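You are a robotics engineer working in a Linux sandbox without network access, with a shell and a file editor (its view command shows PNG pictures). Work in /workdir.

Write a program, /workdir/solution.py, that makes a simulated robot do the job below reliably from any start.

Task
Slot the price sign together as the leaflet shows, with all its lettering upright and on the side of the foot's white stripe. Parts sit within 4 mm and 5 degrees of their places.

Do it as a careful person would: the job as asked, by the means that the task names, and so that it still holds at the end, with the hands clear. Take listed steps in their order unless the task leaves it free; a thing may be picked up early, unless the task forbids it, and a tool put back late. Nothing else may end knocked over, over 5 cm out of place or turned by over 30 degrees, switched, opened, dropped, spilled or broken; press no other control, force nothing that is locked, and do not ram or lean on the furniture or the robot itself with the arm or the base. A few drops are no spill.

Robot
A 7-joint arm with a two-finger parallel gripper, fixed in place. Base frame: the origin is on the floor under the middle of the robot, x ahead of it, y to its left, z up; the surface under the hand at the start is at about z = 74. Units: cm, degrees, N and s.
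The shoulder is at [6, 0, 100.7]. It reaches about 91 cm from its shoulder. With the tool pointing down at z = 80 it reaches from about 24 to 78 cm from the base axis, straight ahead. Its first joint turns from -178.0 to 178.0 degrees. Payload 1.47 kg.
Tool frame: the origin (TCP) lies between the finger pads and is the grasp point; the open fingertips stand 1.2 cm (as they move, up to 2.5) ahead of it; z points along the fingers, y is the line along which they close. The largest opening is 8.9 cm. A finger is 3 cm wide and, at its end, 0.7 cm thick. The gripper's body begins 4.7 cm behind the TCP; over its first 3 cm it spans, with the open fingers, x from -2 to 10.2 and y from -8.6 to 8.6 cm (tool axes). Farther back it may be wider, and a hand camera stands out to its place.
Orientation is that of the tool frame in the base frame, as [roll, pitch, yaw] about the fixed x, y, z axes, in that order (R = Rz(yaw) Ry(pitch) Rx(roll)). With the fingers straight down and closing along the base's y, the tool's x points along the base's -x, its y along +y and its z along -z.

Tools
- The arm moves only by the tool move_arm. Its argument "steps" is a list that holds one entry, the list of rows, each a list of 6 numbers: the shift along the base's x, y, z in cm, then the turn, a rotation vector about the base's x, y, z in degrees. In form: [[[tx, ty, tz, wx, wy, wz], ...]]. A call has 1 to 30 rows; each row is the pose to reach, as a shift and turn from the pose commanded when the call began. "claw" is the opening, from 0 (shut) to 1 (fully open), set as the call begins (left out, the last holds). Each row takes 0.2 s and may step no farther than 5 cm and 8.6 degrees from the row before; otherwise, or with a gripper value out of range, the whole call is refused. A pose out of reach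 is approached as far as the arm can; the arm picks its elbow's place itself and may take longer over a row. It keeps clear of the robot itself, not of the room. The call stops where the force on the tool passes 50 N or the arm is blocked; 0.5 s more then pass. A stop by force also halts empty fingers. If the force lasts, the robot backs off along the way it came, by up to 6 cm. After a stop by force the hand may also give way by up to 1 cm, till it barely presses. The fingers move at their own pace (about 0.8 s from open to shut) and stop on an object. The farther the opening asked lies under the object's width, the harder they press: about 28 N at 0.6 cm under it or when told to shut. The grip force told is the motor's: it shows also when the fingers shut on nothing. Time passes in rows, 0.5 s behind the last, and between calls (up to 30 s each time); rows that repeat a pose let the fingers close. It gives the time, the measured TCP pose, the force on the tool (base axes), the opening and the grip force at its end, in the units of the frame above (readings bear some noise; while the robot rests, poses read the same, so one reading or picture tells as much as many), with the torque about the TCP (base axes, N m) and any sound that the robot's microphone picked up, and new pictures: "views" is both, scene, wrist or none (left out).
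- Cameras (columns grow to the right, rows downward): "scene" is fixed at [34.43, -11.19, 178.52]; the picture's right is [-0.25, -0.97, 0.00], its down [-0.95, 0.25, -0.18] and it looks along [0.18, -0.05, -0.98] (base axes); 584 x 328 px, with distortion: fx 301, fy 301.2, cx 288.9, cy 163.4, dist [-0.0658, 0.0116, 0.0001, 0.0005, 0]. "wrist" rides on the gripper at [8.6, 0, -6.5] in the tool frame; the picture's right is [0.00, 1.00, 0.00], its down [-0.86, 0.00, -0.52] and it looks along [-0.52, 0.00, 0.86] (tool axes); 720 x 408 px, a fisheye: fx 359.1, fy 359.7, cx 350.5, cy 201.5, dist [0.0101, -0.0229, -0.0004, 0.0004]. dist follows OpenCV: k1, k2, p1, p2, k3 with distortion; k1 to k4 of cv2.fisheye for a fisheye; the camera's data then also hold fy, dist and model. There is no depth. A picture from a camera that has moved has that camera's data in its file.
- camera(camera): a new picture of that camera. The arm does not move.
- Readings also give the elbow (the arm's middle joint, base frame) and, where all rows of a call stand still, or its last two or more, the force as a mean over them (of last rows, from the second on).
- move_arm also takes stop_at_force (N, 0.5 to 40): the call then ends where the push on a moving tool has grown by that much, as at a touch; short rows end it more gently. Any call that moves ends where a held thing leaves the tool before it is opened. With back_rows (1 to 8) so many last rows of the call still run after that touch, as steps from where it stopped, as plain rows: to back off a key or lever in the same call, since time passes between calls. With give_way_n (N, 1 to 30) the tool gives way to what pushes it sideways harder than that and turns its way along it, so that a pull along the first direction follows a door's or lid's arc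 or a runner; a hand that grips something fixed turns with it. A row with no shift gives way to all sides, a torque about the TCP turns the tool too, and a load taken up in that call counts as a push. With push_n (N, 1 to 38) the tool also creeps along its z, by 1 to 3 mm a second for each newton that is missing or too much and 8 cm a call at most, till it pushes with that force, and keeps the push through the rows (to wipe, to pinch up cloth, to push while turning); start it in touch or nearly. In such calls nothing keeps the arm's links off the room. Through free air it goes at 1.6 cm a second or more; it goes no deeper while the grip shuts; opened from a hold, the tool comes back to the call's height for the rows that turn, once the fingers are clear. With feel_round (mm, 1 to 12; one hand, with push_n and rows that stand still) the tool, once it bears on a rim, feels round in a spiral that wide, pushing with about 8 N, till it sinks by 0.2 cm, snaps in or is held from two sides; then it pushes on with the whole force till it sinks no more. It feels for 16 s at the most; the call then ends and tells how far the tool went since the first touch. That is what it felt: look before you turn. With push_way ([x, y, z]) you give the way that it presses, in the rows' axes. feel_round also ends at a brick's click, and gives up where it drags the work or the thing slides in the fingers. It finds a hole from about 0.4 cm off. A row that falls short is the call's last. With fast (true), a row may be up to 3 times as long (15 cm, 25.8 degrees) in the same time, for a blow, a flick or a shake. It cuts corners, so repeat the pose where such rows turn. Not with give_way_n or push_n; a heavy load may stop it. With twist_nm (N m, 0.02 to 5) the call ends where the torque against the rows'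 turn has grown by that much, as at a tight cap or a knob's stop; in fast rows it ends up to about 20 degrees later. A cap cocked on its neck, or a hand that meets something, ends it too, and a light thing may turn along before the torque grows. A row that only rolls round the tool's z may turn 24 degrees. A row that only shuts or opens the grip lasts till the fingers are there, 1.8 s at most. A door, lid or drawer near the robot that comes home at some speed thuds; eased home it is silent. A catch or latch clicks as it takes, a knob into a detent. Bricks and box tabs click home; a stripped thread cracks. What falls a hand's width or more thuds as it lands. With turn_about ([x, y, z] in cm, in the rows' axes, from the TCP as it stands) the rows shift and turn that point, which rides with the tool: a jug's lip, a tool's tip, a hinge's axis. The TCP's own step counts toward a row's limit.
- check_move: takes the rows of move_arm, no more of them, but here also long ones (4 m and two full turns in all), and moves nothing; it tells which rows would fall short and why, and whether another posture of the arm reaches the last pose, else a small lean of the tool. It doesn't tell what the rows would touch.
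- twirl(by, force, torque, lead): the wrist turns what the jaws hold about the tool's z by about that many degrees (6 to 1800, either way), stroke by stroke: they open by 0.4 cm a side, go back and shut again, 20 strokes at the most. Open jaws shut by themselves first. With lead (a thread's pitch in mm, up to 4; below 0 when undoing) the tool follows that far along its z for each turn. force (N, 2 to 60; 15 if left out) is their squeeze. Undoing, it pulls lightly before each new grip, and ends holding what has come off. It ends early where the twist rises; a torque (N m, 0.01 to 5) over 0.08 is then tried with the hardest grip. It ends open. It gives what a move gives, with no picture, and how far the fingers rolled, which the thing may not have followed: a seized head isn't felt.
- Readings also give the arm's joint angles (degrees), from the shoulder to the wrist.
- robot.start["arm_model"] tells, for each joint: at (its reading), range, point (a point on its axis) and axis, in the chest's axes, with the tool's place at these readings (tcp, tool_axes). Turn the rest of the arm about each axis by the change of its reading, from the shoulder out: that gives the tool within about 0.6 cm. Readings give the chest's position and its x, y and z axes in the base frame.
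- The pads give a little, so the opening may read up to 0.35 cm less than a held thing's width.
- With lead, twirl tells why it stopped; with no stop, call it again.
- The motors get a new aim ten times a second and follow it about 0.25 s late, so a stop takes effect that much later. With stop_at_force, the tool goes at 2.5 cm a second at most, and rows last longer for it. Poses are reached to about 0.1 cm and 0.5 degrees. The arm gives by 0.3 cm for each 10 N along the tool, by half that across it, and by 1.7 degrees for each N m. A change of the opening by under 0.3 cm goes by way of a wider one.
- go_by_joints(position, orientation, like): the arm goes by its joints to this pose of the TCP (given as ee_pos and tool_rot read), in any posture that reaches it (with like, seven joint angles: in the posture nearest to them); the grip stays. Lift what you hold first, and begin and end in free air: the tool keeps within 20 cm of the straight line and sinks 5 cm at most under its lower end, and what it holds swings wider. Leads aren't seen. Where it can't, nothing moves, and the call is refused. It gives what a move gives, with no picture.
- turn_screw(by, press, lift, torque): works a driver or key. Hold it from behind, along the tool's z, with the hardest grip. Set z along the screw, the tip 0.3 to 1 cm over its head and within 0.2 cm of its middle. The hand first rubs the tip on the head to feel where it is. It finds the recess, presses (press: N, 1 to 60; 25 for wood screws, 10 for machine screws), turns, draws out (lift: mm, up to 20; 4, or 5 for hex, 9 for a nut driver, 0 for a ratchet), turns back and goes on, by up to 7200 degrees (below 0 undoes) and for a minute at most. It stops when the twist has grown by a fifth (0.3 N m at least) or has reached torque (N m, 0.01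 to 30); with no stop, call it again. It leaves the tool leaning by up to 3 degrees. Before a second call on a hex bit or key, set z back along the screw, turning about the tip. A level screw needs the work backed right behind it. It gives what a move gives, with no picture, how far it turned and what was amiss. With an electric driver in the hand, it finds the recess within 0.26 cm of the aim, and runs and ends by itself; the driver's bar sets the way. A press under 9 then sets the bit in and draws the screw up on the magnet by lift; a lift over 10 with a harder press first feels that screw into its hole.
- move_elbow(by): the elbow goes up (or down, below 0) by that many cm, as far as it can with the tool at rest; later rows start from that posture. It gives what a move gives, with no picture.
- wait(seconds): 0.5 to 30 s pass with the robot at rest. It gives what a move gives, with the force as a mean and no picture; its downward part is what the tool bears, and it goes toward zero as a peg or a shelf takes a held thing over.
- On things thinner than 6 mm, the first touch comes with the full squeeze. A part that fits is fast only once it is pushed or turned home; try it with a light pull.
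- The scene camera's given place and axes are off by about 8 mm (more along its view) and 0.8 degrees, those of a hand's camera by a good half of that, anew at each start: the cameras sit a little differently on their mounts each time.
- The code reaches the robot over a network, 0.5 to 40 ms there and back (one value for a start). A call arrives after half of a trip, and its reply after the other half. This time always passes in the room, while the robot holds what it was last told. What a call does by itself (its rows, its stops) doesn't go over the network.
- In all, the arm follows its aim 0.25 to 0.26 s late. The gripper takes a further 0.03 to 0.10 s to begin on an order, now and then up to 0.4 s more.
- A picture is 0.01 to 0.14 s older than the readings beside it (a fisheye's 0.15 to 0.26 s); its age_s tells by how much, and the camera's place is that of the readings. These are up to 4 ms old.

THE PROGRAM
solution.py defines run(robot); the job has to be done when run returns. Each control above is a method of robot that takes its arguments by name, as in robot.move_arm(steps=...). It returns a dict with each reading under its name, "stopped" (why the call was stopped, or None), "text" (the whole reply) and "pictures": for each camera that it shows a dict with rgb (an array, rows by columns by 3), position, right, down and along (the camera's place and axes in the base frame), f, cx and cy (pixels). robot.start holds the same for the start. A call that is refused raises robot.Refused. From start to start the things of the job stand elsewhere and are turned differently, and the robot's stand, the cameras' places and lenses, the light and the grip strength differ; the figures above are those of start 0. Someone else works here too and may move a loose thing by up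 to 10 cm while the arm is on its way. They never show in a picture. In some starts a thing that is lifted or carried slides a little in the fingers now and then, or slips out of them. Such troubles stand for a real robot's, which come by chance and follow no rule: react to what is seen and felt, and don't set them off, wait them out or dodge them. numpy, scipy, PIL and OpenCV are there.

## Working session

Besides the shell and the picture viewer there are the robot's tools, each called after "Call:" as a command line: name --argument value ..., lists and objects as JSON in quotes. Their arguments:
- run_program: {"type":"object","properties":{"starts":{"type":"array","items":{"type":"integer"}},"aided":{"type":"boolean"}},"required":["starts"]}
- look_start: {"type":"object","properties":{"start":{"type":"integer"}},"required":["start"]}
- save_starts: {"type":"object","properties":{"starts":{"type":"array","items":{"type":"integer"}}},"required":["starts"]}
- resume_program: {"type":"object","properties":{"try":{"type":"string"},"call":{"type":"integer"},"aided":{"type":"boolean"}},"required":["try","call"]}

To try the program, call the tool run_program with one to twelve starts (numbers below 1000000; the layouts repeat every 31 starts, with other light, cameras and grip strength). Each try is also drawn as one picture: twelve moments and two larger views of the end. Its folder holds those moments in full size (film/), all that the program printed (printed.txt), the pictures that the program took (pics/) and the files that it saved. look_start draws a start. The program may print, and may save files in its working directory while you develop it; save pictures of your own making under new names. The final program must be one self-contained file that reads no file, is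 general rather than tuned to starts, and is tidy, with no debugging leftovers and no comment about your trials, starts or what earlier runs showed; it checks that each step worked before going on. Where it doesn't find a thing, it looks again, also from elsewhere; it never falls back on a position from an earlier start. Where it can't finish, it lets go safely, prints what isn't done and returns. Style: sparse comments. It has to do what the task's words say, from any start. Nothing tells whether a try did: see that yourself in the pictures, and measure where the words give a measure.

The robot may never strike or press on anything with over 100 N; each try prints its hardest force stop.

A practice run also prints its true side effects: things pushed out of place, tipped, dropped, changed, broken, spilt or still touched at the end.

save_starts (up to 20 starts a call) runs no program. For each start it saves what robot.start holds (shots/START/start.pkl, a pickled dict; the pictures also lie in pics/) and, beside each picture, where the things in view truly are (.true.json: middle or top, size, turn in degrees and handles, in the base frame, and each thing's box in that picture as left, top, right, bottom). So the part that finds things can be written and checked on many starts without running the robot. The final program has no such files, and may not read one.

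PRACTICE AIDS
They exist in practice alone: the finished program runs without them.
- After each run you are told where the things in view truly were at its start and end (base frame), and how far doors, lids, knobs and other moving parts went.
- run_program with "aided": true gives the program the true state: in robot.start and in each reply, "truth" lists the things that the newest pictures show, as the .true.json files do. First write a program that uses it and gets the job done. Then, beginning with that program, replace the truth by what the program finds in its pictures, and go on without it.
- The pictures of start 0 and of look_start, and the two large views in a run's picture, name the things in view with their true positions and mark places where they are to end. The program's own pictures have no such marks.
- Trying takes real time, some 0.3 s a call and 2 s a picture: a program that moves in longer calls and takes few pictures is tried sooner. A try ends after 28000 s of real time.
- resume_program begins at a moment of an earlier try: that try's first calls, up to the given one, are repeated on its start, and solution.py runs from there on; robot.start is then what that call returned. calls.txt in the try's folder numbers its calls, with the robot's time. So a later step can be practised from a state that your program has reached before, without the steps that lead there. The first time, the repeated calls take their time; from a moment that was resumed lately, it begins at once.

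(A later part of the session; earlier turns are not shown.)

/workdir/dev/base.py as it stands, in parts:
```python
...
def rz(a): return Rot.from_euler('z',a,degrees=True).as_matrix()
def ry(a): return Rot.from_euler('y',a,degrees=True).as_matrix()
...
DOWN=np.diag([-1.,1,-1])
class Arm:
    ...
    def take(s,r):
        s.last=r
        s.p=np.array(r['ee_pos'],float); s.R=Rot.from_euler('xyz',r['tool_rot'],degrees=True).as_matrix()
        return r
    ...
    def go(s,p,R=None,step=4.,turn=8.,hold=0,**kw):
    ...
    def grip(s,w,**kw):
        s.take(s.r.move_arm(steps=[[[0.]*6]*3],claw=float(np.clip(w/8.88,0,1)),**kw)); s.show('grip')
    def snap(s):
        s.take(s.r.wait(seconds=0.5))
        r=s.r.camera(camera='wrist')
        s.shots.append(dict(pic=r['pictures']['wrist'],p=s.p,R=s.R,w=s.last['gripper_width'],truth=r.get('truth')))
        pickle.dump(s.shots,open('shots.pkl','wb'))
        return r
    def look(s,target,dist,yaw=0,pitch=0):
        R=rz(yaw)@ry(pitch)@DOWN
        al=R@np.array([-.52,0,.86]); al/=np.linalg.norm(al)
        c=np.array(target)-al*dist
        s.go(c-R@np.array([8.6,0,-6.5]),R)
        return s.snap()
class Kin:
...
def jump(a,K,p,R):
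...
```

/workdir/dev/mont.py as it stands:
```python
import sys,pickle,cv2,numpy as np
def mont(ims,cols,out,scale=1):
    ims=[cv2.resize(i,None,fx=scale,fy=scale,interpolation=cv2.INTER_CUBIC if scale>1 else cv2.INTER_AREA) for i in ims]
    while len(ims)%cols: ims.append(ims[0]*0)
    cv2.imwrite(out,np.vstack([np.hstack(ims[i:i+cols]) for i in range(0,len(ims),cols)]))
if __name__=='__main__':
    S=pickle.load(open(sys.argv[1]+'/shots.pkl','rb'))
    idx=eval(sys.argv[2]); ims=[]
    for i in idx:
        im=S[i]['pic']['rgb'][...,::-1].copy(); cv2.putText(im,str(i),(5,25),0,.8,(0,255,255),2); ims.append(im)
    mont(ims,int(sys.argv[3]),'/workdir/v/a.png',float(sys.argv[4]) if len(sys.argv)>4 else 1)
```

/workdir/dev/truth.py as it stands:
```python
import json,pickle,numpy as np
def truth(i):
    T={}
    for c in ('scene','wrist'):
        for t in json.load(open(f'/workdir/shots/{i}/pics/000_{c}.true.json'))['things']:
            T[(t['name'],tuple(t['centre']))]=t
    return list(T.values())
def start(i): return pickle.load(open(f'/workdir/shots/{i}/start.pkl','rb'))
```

```bash
cd /workdir; sed -n '3,52p' runs/007_start0/printed.txt | sed 's/^go \[[^]]*\]//; s/q \[[^]]*\]//; s/the force on the tool changed.*got/FORCE/g' | cut -c1-200
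```

```text
 [45.58, -39.0, 79.88] [-179.8, -45.1, 22.4]  F [0.0, 0.9, -0.2] T [0.0, 0.0, 0.0] w 4.99 0.0 None 11.4
 [45.73, -39.02, 76.91] [179.6, -44.7, 22.3]  F [0.5, 0.4, 0.2] T [0.0, 0.03, 0.0] w 4.99 0.2 None 13.1
 [45.75, -39.05, 77.04] [-179.8, -45.0, 22.3]  F [0.2, 0.0, 0.1] T [0.02, 0.01, 0.0] w 4.99 0.1 None 14.0
    err [ 0.08 -0.04  0.09] [0.13 0.05 0.05]
 [45.61, -39.02, 76.93] [-179.8, -45.0, 22.3]  F [-0.2, 0.9, -0.1] T [0.0, 0.0, 0.01] w 4.99 0.0 None 14.9
    err [-0.06 -0.01 -0.02] [0.13 0.05 0.05]
 [45.62, -39.02, 76.94] [-179.8, -45.0, 22.4]  F [0.2, -0.4, -0.3] T [0.03, -0.01, -0.02] w 4.99 0.1 None 15.9
    err [-0.05 -0.01 -0.01] [0.13 0.05 0.15]
 [45.73, -38.91, 77.02] [179.9, -45.3, 22.2]  F [0.3, -0.4, 0.4] T [-0.02, -0.03, -0.01] w 4.99 0.1 None 16.8
    err [0.06 0.1  0.07] [ 0.05 -0.3  -0.26]
 [45.6, -39.0, 76.89] [179.3, -45.0, 23.0]  F [0.0, 0.2, -0.1] T [0.02, -0.02, 0.02] w 4.99 0.1 None 17.7
    err [-0.07  0.01 -0.06] [-0.46 -0.19  0.12]
 [45.69, -39.05, 77.02] [-179.7, -44.9, 22.3]  F [-0.4, -0.4, -0.5] T [0.01, -0.02, -0.03] w 4.99 0.1 None 18.6
    err [ 0.02 -0.04  0.07] [0.16 0.17 0.12]
grip [45.69, -39.04, 77.02] [-179.8, -44.9, 22.3]  F [-0.3, -0.4, -0.5] T [-0.01, -0.02, -0.01] w 2.39 27.9 None 20.2
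 [45.74, -39.01, 106.87] [-179.6, -44.7, 22.3]  F [0.5, -0.4, -1.7] T [-0.03, 0.02, 0.02] w 2.39 27.7 None 23.3
jump [ 46.  11. -73. 112.  48.  27. 131.] [64.33, -23.88, 107.81] [-179.9, 45.2, 171.1]  F [-0.5, -0.2, 0.8] T [-0.02, 0.03, -0.01] w 2.39 27.5 None 31.2
 [64.46, -23.93, 91.04] [-179.9, 44.8, 171.1]  F [-0.5, 0.0, -0.9] T [0.02, 0.0, 0.02] w 2.39 28.2 None 33.5
 [64.4, -23.8, 89.83] [180.0, 44.8, 171.1]  F [0.1, -0.2, 0.1] T [0.01, 0.05, -0.02] w 2.39 28.5 None 35.1
    err [-0.02  0.11 -0.22] [0.03 0.2  0.15]
 [64.37, -23.98, 90.07] [-179.9, 45.2, 170.6]  F [-0.8, -0.5, -0.1] T [-0.01, -0.03, 0.01] w 2.39 28.0 None 36.0
    err [ 0.02 -0.11  0.04] [-0.1  -0.19 -0.42]
 [64.42, -23.87, 90.08] [179.3, 44.8, 170.6]  F [0.4, -0.3, -0.8] T [0.0, 0.0, 0.04] w 2.39 27.8 None 37.0
    err [0.02 0.14 0.03] [0.52 0.12 0.14]
 [64.3, -23.92, 89.96] [-179.9, 45.2, 171.1]  F [0.4, -0.3, 0.4] T [-0.01, 0.02, 0.01] w 2.39 27.9 None 37.9
    err [-0.04 -0.04 -0.07] [-0.1  -0.19  0.08]
 [64.4, -23.97, 90.07] [-179.9, 45.2, 171.1]  F [-0.5, 0.2, -0.3] T [-0.03, 0.0, 0.01] w 2.39 28.3 None 38.8
    err [ 0.06 -0.09  0.04] [-0.1  -0.19  0.08]
 [64.43, -23.85, 90.07] [180.0, 44.7, 170.5]  F [1.0, 0.6, -1.0] T [0.0, 0.03, -0.01] w 2.39 27.9 None 39.7
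    err [-0.01  0.05  0.02] [ 0.05  0.3  -0.45]
 [64.44, -23.85, 89.91] [180.0, 44.7, 170.6]  F [-0.7, -0.4, -0.1] T [0.01, 0.04, 0.01] w 2.39 27.4 None 41.9
    ['mean force: [-0.27, -0.36, -0.42]']
 [64.46, -23.85, 89.69] [180.0, 44.7, 170.6]  F [-0.8, 0.7, 0.4] T [0.0, 0.0, -0.01] w 2.39 28.0 None 43.0
    ['mean force: [0.07, -0.22, -0.36]']
 [64.45, -23.86, 89.47] [180.0, 44.7, 170.6]  F [-0.3, -0.6, -0.5] T [0.01, -0.03, 0.01] w 2.39 28.1 None 44.1
    ['mean force: [0.12, 0.07, -0.46]']
 [64.42, -23.84, 89.28] [180.0, 44.7, 170.5]  F [0.0, 0.1, -0.8] T [0.05, 0.03, -0.02] w 2.39 28.0 None 45.2
    ['mean force: [-0.39, 0.25, -0.02]']
 [64.42, -23.85, 89.27] [179.9, 44.7, 170.5]  F [-1.3, 0.8, 2.1] T [0.07, 0.07, -0.02] w 2.39 28.3 None 46.3
    ['mean force: [-1.03, 0.37, 2.98]']
 [64.38, -23.88, 89.23] [179.9, 45.0, 170.5]  F [-0.8, 0.2, 5.1] T [0.06, 0.02, 0.08] w 2.39 27.8 None 47.5
    ['mean force: [-0.98, 0.9, 5.22]']
 [64.45, -23.89, 89.24] [179.8, 45.0, 170.5]  F [-3.0, 2.2, 8.5] T [0.11, 0.08, -0.01] w 2.39 27.7 None 48.6
    ['mean force: [-2.67, 1.55, 8.51]']
 [64.44, -23.88, 88.45] [179.9, 44.8, 170.5]  F [0.2, 1.2, -1.2] T [0.05, -0.08, 0.02] w 2.39 27.3 None 49.7
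    ['mean force: [0.47, 0.21, -0.82]']
 [64.43, -23.85, 88.24] [180.0, 44.7, 170.5]  F [0.4, 0.3, -1.1] T [0.04, -0.05, 0.02] w 2.39 28.2 None 50.8
    ['mean force: [0.26, 0.4, -0.33]']
 [64.43, -23.87, 88.08] [180.0, 44.7, 170.5]  F [0.5, -0.4, -0.1] T [0.01, 0.0, -0.02] w 2.39 27.5 None 51.9
    ['mean force: [0.38, 0.28, -0.52]']
```

```bash
cd /workdir; cat > dev/r1.py <<'EOF'
from base import *
from truth import *
def slack(p,R):
    P=p-R[:,2]*24.68-[6,0,100.7]; a=R[:,2]; al=P@a
    return 64.89-np.hypot(np.sqrt(P@P-al*al)-7.6,al)
for i in range(31):
    s=f'{i:2d} up:'
    for t in truth(i):
        if 'upright' in t['name']:
            yaw=t['yaw']+90; ax=rz(yaw)@[1,0,0]; g=np.array(t['centre'])-4*ax; g[2]=77
            s+=' %5.1f'%slack(g,rz(yaw+180)@ry(45)@DOWN)
    for t in truth(i):
        if 'foot' in t['name']:
            RF=rz(t['yaw']); c=np.array(t['centre']); s+='  ins:'
            for m in (-11.5,4,11.5):
                best=-99
                for sg in (90,-90):
                    R=rz(t['yaw']+sg)@ry(-45)@DOWN; p=c+RF@[m,0,0]+rz(t['yaw']+sg)@[-1.9,0,0]; p[2]=91
                    best=max(best,slack(p,R))
                s+=' %5.1f'%best
            s+='  slat:'
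            for m in (-3.75,7.75):
                p=c+RF@[m,0,0]; p[2]=99; s+=' %5.1f'%slack(p,DOWN)
        if 'header' in t['name']:
            p=np.array(t['centre']); p[2]=79; s+='  hdr %5.1f'%slack(p,DOWN)
    print(s)
EOF
cd dev; python3 r1.py; cd ..; cat dev/base.py > solution.py; cat >> solution.py <<'EOF'
def run(robot):
    a=Arm(robot); K=Kin(robot.start)
    a.show=lambda t:None
    jump(a,K,[55,-10,100],rz(80)@DOWN)
    rng=np.random.default_rng(0)
    def mv(d,w,n=1,hold=1,**kw):
        p0,R0=a.p,a.R
        rows=[list(map(float,np.r_[d,w]*(i+1)/n)) for i in range(n)]
        a.take(robot.move_arm(steps=[rows+[rows[-1]]*hold],**kw))
        return np.r_[a.p-p0-d,Rot.from_matrix(a.R@R0.T).as_rotvec(degrees=True)-w]
    for sd,sw,kw in ((.05,0,{}),(.1,0,{}),(.2,0,{}),(.5,0,{}),(2,0,{}),(0,.2,{}),(0,.5,{}),(0,2,{}),(.1,.3,{}),(.1,0,dict(stop_at_force=8)),(.5,0,dict(stop_at_force=8)),(2,0,dict(stop_at_force=8)),(.1,.3,dict(stop_at_force=8)),(0,0,{})):
        E=[]
        for k in range(8):
            d=rng.normal(size=3); w=rng.normal(size=3)
            E.append(mv(d/np.linalg.norm(d)*sd,w/np.linalg.norm(w)*sw,**kw))
        E=np.array(E); print(sd,sw,kw,np.linalg.norm(E[:,:3],axis=1).round(2),np.linalg.norm(E[:,3:],axis=1).round(1))
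    for st in (.1,.2,.3,.5,1):
        E=np.array([mv(np.array([0,0,-st]),np.zeros(3)) for k in range(8)])
        print('down',st,np.linalg.norm(E[:,:3],axis=1).round(2),np.linalg.norm(E[:,3:],axis=1).round(1))
    for st in (.1,.2,.4):
        E=np.array([mv(np.array([0,0,st*10*(-1)**k]),np.zeros(3),n=10) for k in range(6)])
        print('rows',st,np.linalg.norm(E[:,:3],axis=1).round(2),np.linalg.norm(E[:,3:],axis=1).round(1))
EOF
```

```text
 0 up:  20.9  12.6   2.4  ins:  26.3  24.2  21.6  slat:   4.4   2.3  hdr  30.6
 1 up:  13.5  13.7   0.3  ins:  33.4  23.0  17.1  slat:   9.6   3.4  hdr  24.7
 2 up:  16.8  17.7   5.4  ins:  16.4  22.5  24.0  slat:  -0.3   2.2  hdr  18.6
 3 up:  22.6  15.1  12.7  ins:  31.2  25.8  21.6  slat:   7.9   4.2  hdr  26.9
 4 up:  23.3  14.3  19.4  ins:  25.2  24.0  21.7  slat:   3.7   2.1  hdr  32.8
 5 up:  24.6  22.2  16.8  ins:  41.4  37.7  33.8  slat:  17.7  14.9  hdr  35.4
 6 up:  20.8  27.7  19.4  ins:  23.8  26.3  25.7  slat:   4.2   4.6  hdr  30.1
 7 up:  29.2  21.0  11.4  ins:  16.5  27.7  32.1  slat:   4.6  10.1  hdr  34.0
 8 up:  22.2  20.5  12.7  ins:  33.4  24.8  19.5  slat:   9.5   4.2  hdr  28.8
 9 up:  24.2  19.8  13.5  ins:  26.7  25.7  23.6  slat:   5.2   3.7  hdr  33.2
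10 up:  18.5   9.5   9.8  ins:  26.0  24.4  22.0  slat:   4.3   2.5  hdr  23.7
11 up:  36.1  27.7  15.0  ins:  33.3  20.7  14.1  slat:  10.4   2.9  hdr  33.9
12 up:  26.8  22.1  14.7  ins:  19.6  28.6  31.5  slat:   5.1   9.1  hdr  37.5
13 up:  20.2  15.0  11.9  ins:  24.1  31.9  34.0  slat:   8.2  11.3  hdr  36.8
14 up:  22.2  24.3  13.3  ins:  30.1  16.3   9.4  slat:  21.4  11.3  hdr  19.6
15 up:  31.0  19.5  18.9  ins:  20.4  22.9  22.5  slat:   1.0   1.5  hdr  27.9
16 up:  15.4  19.1  18.3  ins:  22.5  22.7  21.1  slat:   1.8   0.9  hdr  24.6
17 up:  19.8  15.1   7.7  ins:  35.2  29.9  25.6  slat:  11.7   8.0  hdr  29.4
18 up:  21.3  18.2   1.9  ins:  29.0  19.4  13.8  slat:   5.5  -0.4  hdr  33.7
19 up:  29.3  26.8  17.4  ins:  23.4  22.0  19.8  slat:   1.9   0.3  hdr  32.9
20 up:  31.4  14.2  15.2  ins:  27.8  19.8  14.9  slat:   4.4  -0.7  hdr  30.4
21 up:  14.9  14.2   3.8  ins:  20.6  18.0  15.3  slat:  -1.2  -3.5  hdr  23.2
22 up:  17.1  16.1  11.1  ins:  38.7  24.2  17.0  slat:  17.1   8.8  hdr   1.0
23 up:  23.3   9.2   7.2  ins:   6.6  21.6  28.8  slat:   3.4  12.3  hdr  34.8
24 up:  34.1  21.7   7.3  ins:  27.3  21.9  17.8  slat:   4.3   0.5  hdr  34.9
25 up:  21.5  14.9   8.1  ins:   2.4  17.7  25.1  slat:   4.4  14.5  hdr  29.0
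26 up:  21.5  12.9  11.8  ins:  26.0  24.5  22.2  slat:   4.3   2.6  hdr  27.6
27 up:  26.3  24.6  11.7  ins:  22.0   7.6   0.5  slat:  13.1   2.6  hdr  40.4
28 up:  27.4  22.1  22.6  ins:  27.7  33.3  34.1  slat:   9.9  11.7  hdr  29.8
29 up:  20.9   3.7   4.3  ins:   2.3  17.7  25.1  slat:   2.2  12.0  hdr  34.3
30 up:  25.4  17.9  18.8  ins:  10.4  25.7  33.0  slat:  10.8  20.4  hdr  35.1
```

Call:
run_program --starts '[0]'

```text
start 0: the program ran to its end; ended at 195 s after 171 calls; force stops 0; side effects: sign name is still touched; picture: runs/008_start0/film.png
truly, at the start (base frame, cm): sign foot middle [66.8, -20.2, 75.4], turned -99.0 degrees; grooved upright middle [49.3, -37.4, 75.1], turned -68.0 degrees; grooved upright middle [60.4, -46.0, 75.1], turned -83.0 degrees; grooved upright middle [60.0, -55.2, 75.1], turned -74.0 degrees; blue name slat middle [50.6, 1.7, 76.9], turned -77.0 degrees; red name slat middle [39.9, -0.9, 76.9], turned -77.0 degrees; yellow name slat middle [45.2, 0.4, 76.9], turned -77.0 degrees; blue price slat middle [63.9, 8.1, 76.9], turned -68.0 degrees; red price slat middle [69.0, 10.1, 76.9], turned -68.0 degrees; yellow price slat middle [58.8, 6.0, 76.9], turned -68.0 degrees; header rail middle [41.2, -22.5, 76.2], turned 16.0 degrees; name slat rest middle [45.2, 0.4, 74.8], turned -77.0 degrees
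truly, at the end (base frame, cm): sign foot middle [66.8, -20.2, 75.4], turned -99.0 degrees; grooved upright middle [49.3, -37.4, 75.1], turned -68.0 degrees; grooved upright middle [60.4, -46.0, 75.1], turned -83.0 degrees; grooved upright middle [60.0, -55.2, 75.1], turned -74.0 degrees; blue name slat middle [51.2, 1.4, 77.7], turned -77.0 degrees; red name slat middle [39.9, -0.9, 76.9], turned -77.0 degrees; yellow name slat middle [45.2, 0.4, 76.9], turned -77.0 degrees; blue price slat middle [63.9, 8.1, 76.9], turned -68.0 degrees; red price slat middle [69.0, 10.1, 76.9], turned -68.0 degrees; yellow price slat middle [58.8, 6.0, 76.9], turned -68.0 degrees; header rail middle [41.2, -22.5, 76.2], turned 16.0 degrees; name slat rest middle [45.2, 0.4, 74.8], turned -77.0 degrees; price slat rest middle [63.9, 8.1, 74.8], turned -68.0 degrees; blue line plug middle [55.4, 23.3, 74.8], turned -18.0 degrees; yellow line plug middle [60.8, 23.3, 74.8], turned -18.0 degrees; red line plug middle [50.0, 23.3, 74.8], turned -18.0 degrees
0.05 0 {} [0.05 0.06 0.05 0.05 0.1  0.07 0.07 0.1 ] [0.2 0.1 0.  0.  0.  0.  0.  0. ]
0.1 0 {} [0.1  0.08 0.05 0.09 0.06 0.05 0.08 0.06] [0.1 0.1 0.1 0.1 0.  0.  0.  0. ]
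0.2 0 {} [0.05 0.09 0.11 0.11 0.02 0.08 0.02 0.05] [0.1 0.  0.1 0.1 0.1 0.  0.  0. ]
0.5 0 {} [0.05 0.11 0.11 0.03 0.06 0.04 0.07 0.02] [0.1 0.1 0.1 0.1 0.  0.1 0.  0.1]
2 0 {} [0.08 0.11 0.06 0.06 0.03 0.05 0.06 0.03] [0.1 0.1 0.1 0.1 0.4 0.1 0.  0.1]
0 0.2 {} [0.1  0.01 0.   0.   0.02 0.01 0.   0.  ] [0.2 0.2 0.2 0.2 0.4 0.2 0.2 0.2]
0 0.5 {} [0.09 0.04 0.02 0.01 0.02 0.03 0.02 0.01] [0.2 0.5 0.2 0.5 0.6 0.4 0.2 0.4]
0 2 {} [0.05 0.07 0.05 0.02 0.06 0.06 0.07 0.05] [0.2 0.1 0.1 0.5 0.4 0.3 0.3 0.4]
0.1 0.3 {} [0.12 0.1  0.08 0.08 0.06 0.05 0.09 0.07] [0.4 0.4 0.4 0.5 0.3 0.3 0.2 0.3]
0.1 0 {'stop_at_force': 8} [0.05 0.07 0.11 0.1  0.07 0.11 0.1  0.11] [0. 0. 0. 0. 0. 0. 0. 0.]
0.5 0 {'stop_at_force': 8} [0.07 0.08 0.14 0.07 0.04 0.09 0.05 0.05] [0. 0. 0. 0. 0. 0. 0. 0.]
2 0 {'stop_at_force': 8} [0.03 0.09 0.09 0.01 0.04 0.07 0.09 0.02] [0. 0. 0. 0. 0. 0. 0. 0.]
0.1 0.3 {'stop_at_force': 8} [0.04 0.1  0.13 0.06 0.06 0.08 0.05 0.09] [0.5 0.3 0.3 0.4 0.3 0.2 0.3 0.3]
0 0 {} [0.01 0.   0.   0.   0.   0.   0.   0.  ] [0. 0. 0. 0. 0. 0. 0. 0.]
down 0.1 [0.04 0.02 0.01 0.11 0.02 0.04 0.03 0.03] [0. 0. 0. 0. 0. 0. 0. 0.]
down 0.2 [0.03 0.08 0.04 0.06 0.08 0.03 0.07 0.06] [0. 0. 0. 0. 0. 0. 0. 0.]
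down 0.3 [0.06 0.05 0.08 0.04 0.06 0.04 0.05 0.05] [0. 0. 0. 0. 0. 0. 0. 0.]
down 0.5 [0.03 0.01 0.05 0.07 0.11 0.04 0.06 0.14] [0. 0. 0. 0. 0. 0. 0. 0.]
down 1 [0.13 0.08 0.08 0.06 0.1  0.06 0.2  0.38] [0.  0.  0.  0.  0.  0.  0.2 0.1]
rows 0.1 [0.45 0.48 0.49 0.44 0.37 0.37] [0.  0.1 0.1 0.1 0.1 0.1]
rows 0.2 [0.46 0.52 0.56 0.54 0.53 0.53] [0.2 0.4 0.4 0.5 0.5 0.5]
rows 0.4 [0.5  0.43 0.5  0.52 0.5  0.49] [0.5 0.1 0.1 0.4 0.4 0.1]
```

```bash
cd /workdir; cat >> dev/base.py <<'EOF'
def settle(a,p,R,off,n=4):
    for i in range(n):
        e=a.p+a.R@off-p-R@off; w=Rot.from_matrix(a.R@R.T).as_rotvec(degrees=True)
        if np.linalg.norm(e[:2])<.07 and np.linalg.norm(w)<.6 and abs(e[2])<.15: break
        if np.linalg.norm(w)>.6: a.go(p,R,hold=1)
        else: a.go(a.p-e,hold=1)
    print('    err',e.round(2),w.round(2))
def extra(a): print('   ',[l for l in a.last['text'].split('\n') if l.split(':')[0] not in ('clock','ee_pos','tool_rot','force','wrist_torque','gripper_width','finger_force','joint angles','elbow','chest position','chest axes','joints allow a turn about the tool\'s z of')])
EOF
cat dev/base.py > solution.py; cat >> solution.py <<'EOF'
def run(robot):
    a=Arm(robot); K=Kin(robot.start)
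    Fp=np.array([66.885,-20.25,76.85]); Fy=-99.05; RF=rz(Fy)
    for (U,yaw),m in [(([60.05,-55.25,75.1],16),-11.5)]:
        U=np.array(U); ax=rz(yaw)@[1,0,0]
        R=rz(yaw+180)@ry(45)@DOWN
        a.grip(5)
        jump(a,K,[50,-47,105],R)
        g=U-ax*4; g[2]=76.95
        a.go(g+[0,0,4],R); a.go(g,R,stop_at_force=8); settle(a,g,R,np.zeros(3)); a.grip(0); a.snap()
        off=a.R.T@(U+ax*7-a.p); off[1]=0
        a.go(a.p+[0,0,4],R); a.go([50,-47,107],R)
        R=rz(Fy+90)@ry(-45)@DOWN
        t=Fp+RF@[m,0,0]-R@off
        jump(a,K,t+[0,0,20],R)
        a.go(t+[0,0,3],R); settle(a,t+[0,0,2.2],R,off); a.snap()
        a.go(a.p+[0,0,-2.5],stop_at_force=12,step=.3)
        a.grip(4.5); a.go(a.p-R[:,2]*7,R); a.snap(); a.go([a.p[0],a.p[1],108],R)
    T={'blue name slat':([50.6, 1.7, 76.9],-77),'red name slat':([39.9, -0.9, 76.9],-77),'yellow name slat':([45.2, 0.4, 76.9],-77),'blue price slat':([63.9, 8.1, 76.9],-68),'red price slat':([69.0, 10.1, 76.9],-68),'yellow price slat':([58.8, 6.0, 76.9],-68)}
    for name in [c+' '+k+' slat' for c in('blue','red','yellow') for k in('name','price')]:
        S=np.array(T[name][0])+[.06,0,0]; y=T[name][1]
        R=rz(y+180)@DOWN
        a.grip(2.6)
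        jump(a,K,[min(S[0],60),S[1],104],R)
        a.go(S+[0,0,9],R); a.snap(); a.go(S+[0,0,3.1],R,stop_at_force=8); settle(a,S+[0,0,3.1],R,np.zeros(3)); a.grip(0); a.snap()
        off=a.R.T@(S-a.p); off[1]=0
        a.go(a.p+[0,0,3],R,stop_at_force=15); a.go([min(a.p[0],60),a.p[1],104],R)
        R=rz(Fy+180)@DOWN
        t=Fp+RF@[-3.75 if 'name' in name else 7.75,0,0]-R@off
        a.go(t+[0,0,19],R); settle(a,t+[0,0,18.6],R,off); a.snap()
        r=a.go(a.p+[0,0,-3.6],stop_at_force=6)
        r=a.go(a.p+[0,0,-12],stop_at_force=6); a.go(a.p+[0,0,.3]); a.snap()
        a.grip(2); extra(a); print([(t['centre']) for t in a.snap()['truth'] if t['name']==name])
        a.go([a.p[0],a.p[1],99],R); a.go([60,a.p[1],104],R)
    H=np.array([41.26,-22.55,76.25]); R=rz(16+180)@DOWN
    a.grip(6); jump(a,K,H+[0,0,28],R); a.go(H+[0,0,9],R); a.snap(); a.go(H+[0,0,1.8],R,stop_at_force=8); a.grip(0); a.snap()
    off=a.R.T@(H-a.p); off[1]=0; a.go(H+[0,0,26],R)
    R=rz(Fy+180)@DOWN; t=Fp+[0,0,14+2.25]-R@off
    a.go(t+[0,0,5],R); settle(a,t+[0,0,2.3],R,off); a.snap()
    for k in range(14):
        a.go(a.p+[0,0,-.25],stop_at_force=12,hold=2); extra(a)
        if a.last['force'][2]>25: break
    a.grip(6); a.go(a.p+[-3,0,6],R); a.go([45,-20,104],R); a.look(Fp+[0,0,10],28,-9,-30)
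    a.go([50,0,100],rz(100)@DOWN); a.look([45.2,.4,75],14,103,25); a.look([63.9,8.1,75],12,112,0)
EOF
```

```text
(no output)
```

Call:
resume_program --try "007_start0" --call 88 --aided true

```text
start 0: the program ran to its end; ended at 415 s after 232 calls; force stops 0; side effects: none; picture: runs/009_start0/film.png
truly, at the start (base frame, cm): sign foot middle [66.8, -20.2, 75.4], turned -99.0 degrees; grooved upright middle [49.3, -37.4, 75.1], turned -68.0 degrees; grooved upright middle [60.4, -46.0, 75.1], turned -83.0 degrees; grooved upright middle [60.0, -55.2, 75.1], turned -74.0 degrees; blue name slat middle [50.6, 1.7, 76.9], turned -77.0 degrees; red name slat middle [39.9, -0.9, 76.9], turned -77.0 degrees; yellow name slat middle [45.2, 0.4, 76.9], turned -77.0 degrees; blue price slat middle [63.9, 8.1, 76.9], turned -68.0 degrees; red price slat middle [69.0, 10.1, 76.9], turned -68.0 degrees; yellow price slat middle [58.8, 6.0, 76.9], turned -68.0 degrees; header rail middle [41.2, -22.5, 76.2], turned 16.0 degrees; name slat rest middle [45.2, 0.4, 74.8], turned -77.0 degrees
truly, at the end (base frame, cm): sign foot middle [66.8, -20.2, 75.4], turned -99.0 degrees; grooved upright middle [66.2, -24.1, 83.8], turned 81.0 degrees; grooved upright middle [65.0, -31.5, 83.8], turned 80.0 degrees; grooved upright middle [68.6, -8.8, 83.8], turned 81.0 degrees; blue name slat middle [67.4, -16.4, 79.1], turned -99.0 degrees; red name slat middle [67.5, -16.4, 83.7], turned -99.0 degrees; yellow name slat middle [67.5, -16.6, 88.3], turned -99.0 degrees; blue price slat middle [65.6, -27.8, 79.1], turned -99.0 degrees; red price slat middle [65.6, -27.9, 83.7], turned -99.0 degrees; yellow price slat middle [65.6, -27.9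, 88.3], turned -99.0 degrees; header rail middle [66.9, -20.2, 93.1], turned -99.0 degrees; price slat rest middle [63.9, 8.1, 74.8], turned -68.0 degrees; yellow line plug middle [60.8, 23.3, 74.8], turned -18.0 degrees; white line plug middle [66.2, 23.3, 74.8], turned -18.0 degrees; blue line plug middle [55.4, 23.3, 74.8], turned -18.0 degrees; red line plug middle [50.0, 23.3, 74.8], turned -18.0 degrees
q [-17  36  -3  69   2  75  79] F [-0.1, 0.0, -3.5] T [0.0, -0.01, 0.01] w 3.01 27.8 None 391.1
    ['mean force: [0.0, -0.05, -2.69]']
go [ 66.88 -20.42  94.96] [66.89, -20.43, 95.02] [179.9, 0.0, -98.8] q [-17  36  -3  69   2  75  79] F [0.3, -0.1, -2.7] T [0.01, 0.02, 0.0] w 3.01 27.8 None 392.3
    ['mean force: [0.09, 0.03, -2.51]']
go [ 66.89 -20.43  94.77] [66.92, -20.34, 94.84] [-180.0, -0.1, -98.8] q [-16  36  -3  69   2  74  80] F [-0.1, 0.2, -0.8] T [-0.08, 0.0, -0.03] w 3.01 28.1 None 393.4
    ['mean force: [0.05, -0.39, -0.95]']
go [ 66.92 -20.34  94.59] [66.93, -20.36, 94.83] [-179.9, -0.1, -98.9] q [-16  36  -3  69   2  74  80] F [-0.7, 0.2, 2.5] T [-0.06, 0.03, -0.07] w 3.01 27.6 None 394.5
    ['mean force: [-0.65, -0.28, 2.55]']
go [ 66.93 -20.36  94.58] [66.98, -20.38, 94.84] [-179.9, -0.1, -98.8] q [-16  36  -3  69   2  74  79] F [-1.4, 0.5, 6.1] T [-0.01, 0.14, -0.04] w 3.01 27.7 None 395.6
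    ['mean force: [-1.12, 0.11, 6.16]']
go [ 66.98 -20.38  94.59] [66.94, -20.38, 94.83] [-179.8, -0.1, -98.8] q [-16  36  -3  70   2  74  79] F [-1.5, 0.6, 8.7] T [-0.04, 0.18, -0.07] w 3.01 28.4 None 396.7
    ['mean force: [-1.45, 0.3, 8.76]']
go [ 66.94 -20.38  94.58] [67.03, -20.4, 94.85] [-179.7, -0.1, -98.8] q [-16  36  -3  69   2  74  79] F [-2.3, 0.1, 11.0] T [0.0, 0.21, -0.02] w 3.01 27.9 None 397.9
    ['mean force: [-2.03, 0.59, 12.02]']
grip [67.1, -20.43, 94.84] [-179.9, -0.1, -98.8] q [-16  37  -3  69   2  74  79] F [0.0, 0.4, 0.4] T [-0.01, 0.0, -0.02] w 5.93 0.0 None 399.8
go [ 64.1  -20.43 100.84] [63.89, -20.33, 99.74] [179.9, -0.1, -99.3] q [-17  29  -4  73   2  78  79] F [-0.2, 0.8, 0.7] T [0.04, 0.03, 0.05] w 5.93 0.0 None 400.9
go [ 45. -20. 104.] [45.06, -20.02, 103.99] [-180.0, -0.1, -99.3] q [-19  -8  -7 113  -1  74  73] F [-0.7, 0.5, 1.0] T [-0.03, 0.0, 0.01] w 5.93 0.0 None 402.5
go [ 53.23 -18.09  99.03] [53.16, -18.18, 99.04] [-180.0, 30.4, 170.9] q [-24 -11   2 137  16  26 154] F [0.0, 0.6, 0.5] T [0.02, 0.02, -0.01] w 5.93 0.0 None 405.4
go [ 50.   0. 100.] [49.96, -0.15, 100.05] [180.0, -0.5, -79.8] q [ -6  -7   6 119   0  68  79] F [-0.1, -0.3, -0.6] T [0.0, -0.03, -0.02] w 5.93 0.1 None 409.9
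go [44.4   3.85 79.39] [44.41, 3.95, 79.35] [-179.8, -24.7, -76.9] q [ -1   6  16 144 -44  40 129] F [-0.3, 0.2, -0.7] T [-0.03, -0.03, -0.01] w 5.93 0.0 None 411.6
go [63.   10.32 78.77] [63.06, 10.33, 78.73] [179.6, 0.1, -68.2] q [-10  37  24 100 -19  48  91] F [-0.1, 0.1, 0.0] T [-0.03, -0.02, -0.02] w 5.93 0.1 None 414.4
```

```bash
cd /workdir; ls runs; d=$(ls -d runs/* | tail -1); grep -v '^jump' $d/printed.txt | sed 's/^go \[[^]]*\]//; s/q \[[^]]*\]//; s/the force on the tool changed.*got/FORCE/g' | grep -E 'FORCE|stopped|^\[|^    \[|grip' | cut -c1-170
```

```text
002_start1
004_start0
005_start0
006_start0
007_start0
008_start0
009_start0
grip [58.24, -30.54, 108.1] [-178.7, 44.0, 171.9]  F [-0.3, 0.2, -0.1] T [0.0, -0.03, -0.01] w 5.05 0.0 None 110.2
grip [56.21, -56.38, 76.88] [179.9, -45.2, 16.3]  F [0.4, -0.3, 0.6] T [-0.01, -0.02, 0.0] w 2.39 27.9 None 126.7
grip [66.87, -8.54, 87.76] [-179.8, 45.1, 171.5]  F [-1.0, -0.1, -0.2] T [0.0, 0.02, -0.01] w 4.55 0.0 None 146.5
grip [62.03, -7.75, 107.76] [179.7, 44.8, 170.6]  F [-0.7, -1.0, 0.2] T [-0.03, 0.0, -0.02] w 2.64 0.2 None 152.7
grip [50.63, 1.67, 80.0] [179.9, 0.0, -77.3]  F [-0.4, -0.6, 0.4] T [-0.01, -0.01, 0.01] w 0.8 27.4 None 168.8
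 [67.5, -16.56, 85.19] [180.0, -0.1, -99.0]  F [0.3, 0.7, 0.9] T [0.01, 0.02, -0.03] w 0.8 28.1 stopped in row 3: FORCE 184.2
grip [67.53, -16.59, 85.52] [180.0, -0.1, -99.0]  F [0.3, 0.0, -0.2] T [-0.03, 0.05, 0.03] w 1.98 0.0 None 187.3
    ['mean force: [-0.34, 0.04, 0.11]']
[[67.4, -16.4, 79.1]]
grip [60.08, -16.64, 104.11] [-180.0, -0.1, -99.5]  F [-0.1, -0.1, 0.9] T [-0.01, 0.03, 0.0] w 2.61 0.0 None 192.3
grip [63.96, 8.08, 79.99] [-180.0, -0.1, -68.1]  F [0.0, 0.0, -0.1] T [0.0, 0.03, 0.01] w 0.82 27.5 None 200.7
 [65.64, -27.85, 86.14] [-179.8, 0.0, -99.1]  F [-0.2, 0.3, 1.5] T [-0.03, 0.02, 0.01] w 0.82 28.8 stopped in row 3: FORCE 218.7
grip [65.63, -27.84, 86.43] [-179.8, 0.1, -99.1]  F [0.7, 0.2, 0.9] T [-0.01, -0.02, 0.0] w 1.97 0.1 None 221.8
    ['mean force: [0.21, 0.14, 0.35]']
[[65.6, -27.8, 79.1]]
grip [59.95, -27.87, 103.96] [179.8, 0.1, -99.1]  F [-0.4, 0.0, 0.7] T [0.0, 0.01, -0.03] w 2.61 0.1 None 226.6
grip [39.98, -0.89, 79.99] [180.0, 0.3, -76.8]  F [0.7, -0.1, -0.6] T [-0.02, 0.02, 0.0] w 0.79 28.1 None 235.8
 [67.47, -16.38, 86.76] [-179.3, 0.2, -99.1]  F [0.8, 0.8, 1.1] T [0.02, 0.01, -0.01] w 0.79 28.2 stopped in row 3: FORCE 251.2
grip [67.44, -16.38, 87.08] [-179.8, 0.2, -99.1]  F [0.0, 0.4, 0.0] T [0.02, 0.01, -0.01] w 2.02 0.1 None 254.3
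    ['mean force: [-0.09, -0.06, -0.2]']
[[67.5, -16.4, 83.7]]
grip [59.98, -16.51, 103.99] [-179.9, 0.2, -99.2]  F [-0.1, -0.7, -0.5] T [-0.03, 0.0, 0.01] w 2.58 0.1 None 259.2
grip [69.05, 10.01, 79.92] [179.9, -0.1, -68.2]  F [0.9, -0.3, -0.3] T [0.01, -0.01, 0.02] w 0.8 27.7 None 272.0
 [65.7, -27.95, 86.68] [179.9, 0.0, -98.9]  F [0.0, -0.3, -0.2] T [-0.04, 0.02, 0.01] w 0.8 27.9 stopped in row 3: FORCE 289.4
grip [65.67, -27.95, 87.02] [179.9, 0.1, -98.9]  F [-0.4, -0.1, 0.4] T [-0.04, -0.03, -0.03] w 2.0 0.0 None 292.5
    ['mean force: [0.03, 0.03, -0.11]']
[[65.6, -27.9, 83.7]]
grip [60.08, -27.9, 103.88] [179.8, 0.1, -99.4]  F [-0.7, -0.6, 0.0] T [0.0, -0.01, 0.0] w 2.59 0.0 None 297.2
grip [45.22, 0.4, 80.01] [179.8, 0.0, -76.8]  F [-1.5, 0.2, -0.1] T [0.0, 0.01, -0.01] w 0.81 28.0 None 306.4
 [67.49, -16.6, 91.37] [-179.5, 0.1, -99.3]  F [1.0, 0.0, 1.4] T [0.02, 0.01, 0.04] w 0.81 27.7 stopped in row 2: FORCE 319.6
grip [67.47, -16.56, 91.64] [180.0, 0.1, -99.3]  F [0.5, -0.7, 0.0] T [0.02, 0.03, 0.0] w 1.97 0.1 None 322.7
    ['mean force: [0.19, 0.06, 0.22]']
[[67.5, -16.6, 88.3]]
grip [59.86, -16.42, 103.96] [-180.0, 0.1, -98.8]  F [0.2, 0.9, 0.2] T [0.01, 0.0, 0.01] w 2.63 0.0 None 328.8
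grip [58.83, 6.04, 79.96] [179.9, -0.1, -68.0]  F [0.1, 0.5, -0.3] T [0.02, 0.02, -0.01] w 0.78 27.8 None 337.4
 [65.62, -27.82, 91.33] [-179.3, -0.3, -99.1]  F [-0.4, -0.1, 1.0] T [0.03, -0.03, -0.04] w 0.78 27.5 stopped in row 2: FORCE 353.2
grip [65.62, -27.86, 91.6] [-179.7, -0.3, -99.1]  F [0.6, 0.9, 0.4] T [-0.01, 0.0, 0.01] w 1.97 0.1 None 356.3
    ['mean force: [-0.15, -0.12, 0.07]']
[[65.6, -27.9, 88.3]]
grip [59.99, -27.82, 103.99] [-179.9, 0.1, -99.1]  F [-0.6, -0.5, 0.0] T [0.0, -0.02, 0.01] w 5.99 0.0 None 360.9
grip [41.41, -22.58, 78.01] [-179.7, -0.1, 16.0]  F [0.2, -0.1, 0.0] T [0.14, -0.22, 0.08] w 3.01 27.5 None 372.2
    ['mean force: [-0.03, -0.05, -2.66]']
    ['mean force: [-0.16, 0.03, -2.52]']
    ['mean force: [-0.32, -0.3, -2.59]']
    ['mean force: [-0.13, 0.39, -2.41]']
    ['mean force: [-0.14, -0.18, -2.8]']
    ['mean force: [-0.16, -0.08, -2.71]']
    ['mean force: [-0.08, 0.31, -2.45]']
    ['mean force: [0.0, -0.05, -2.69]']
    ['mean force: [0.09, 0.03, -2.51]']
    ['mean force: [0.05, -0.39, -0.95]']
    ['mean force: [-0.65, -0.28, 2.55]']
    ['mean force: [-1.12, 0.11, 6.16]']
    ['mean force: [-1.45, 0.3, 8.76]']
    ['mean force: [-2.03, 0.59, 12.02]']
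grip [67.1, -20.43, 94.84] [-179.9, -0.1, -98.8]  F [0.0, 0.4, 0.4] T [-0.01, 0.0, -0.02] w 5.93 0.0 None 399.8
```

View /workdir/runs/009_start0/film.png

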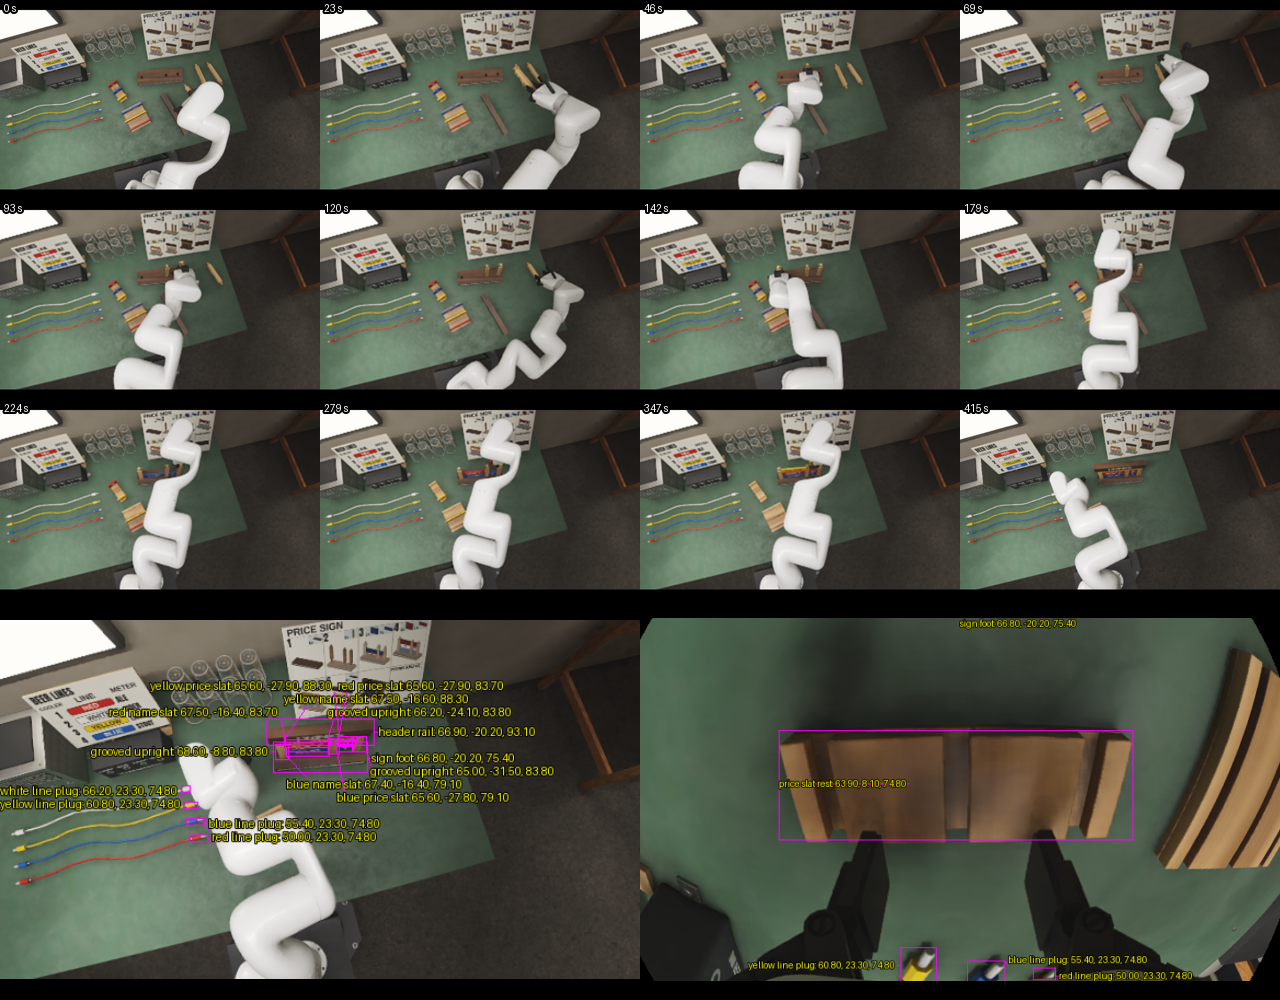

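```bash
cd /workdir; python3 dev/mont.py runs/009_start0 "[1,2,3,4,5,6,8,9,10,11,33,34,35,36,37,38]" 3 0.8
```

```text
(no output)
```

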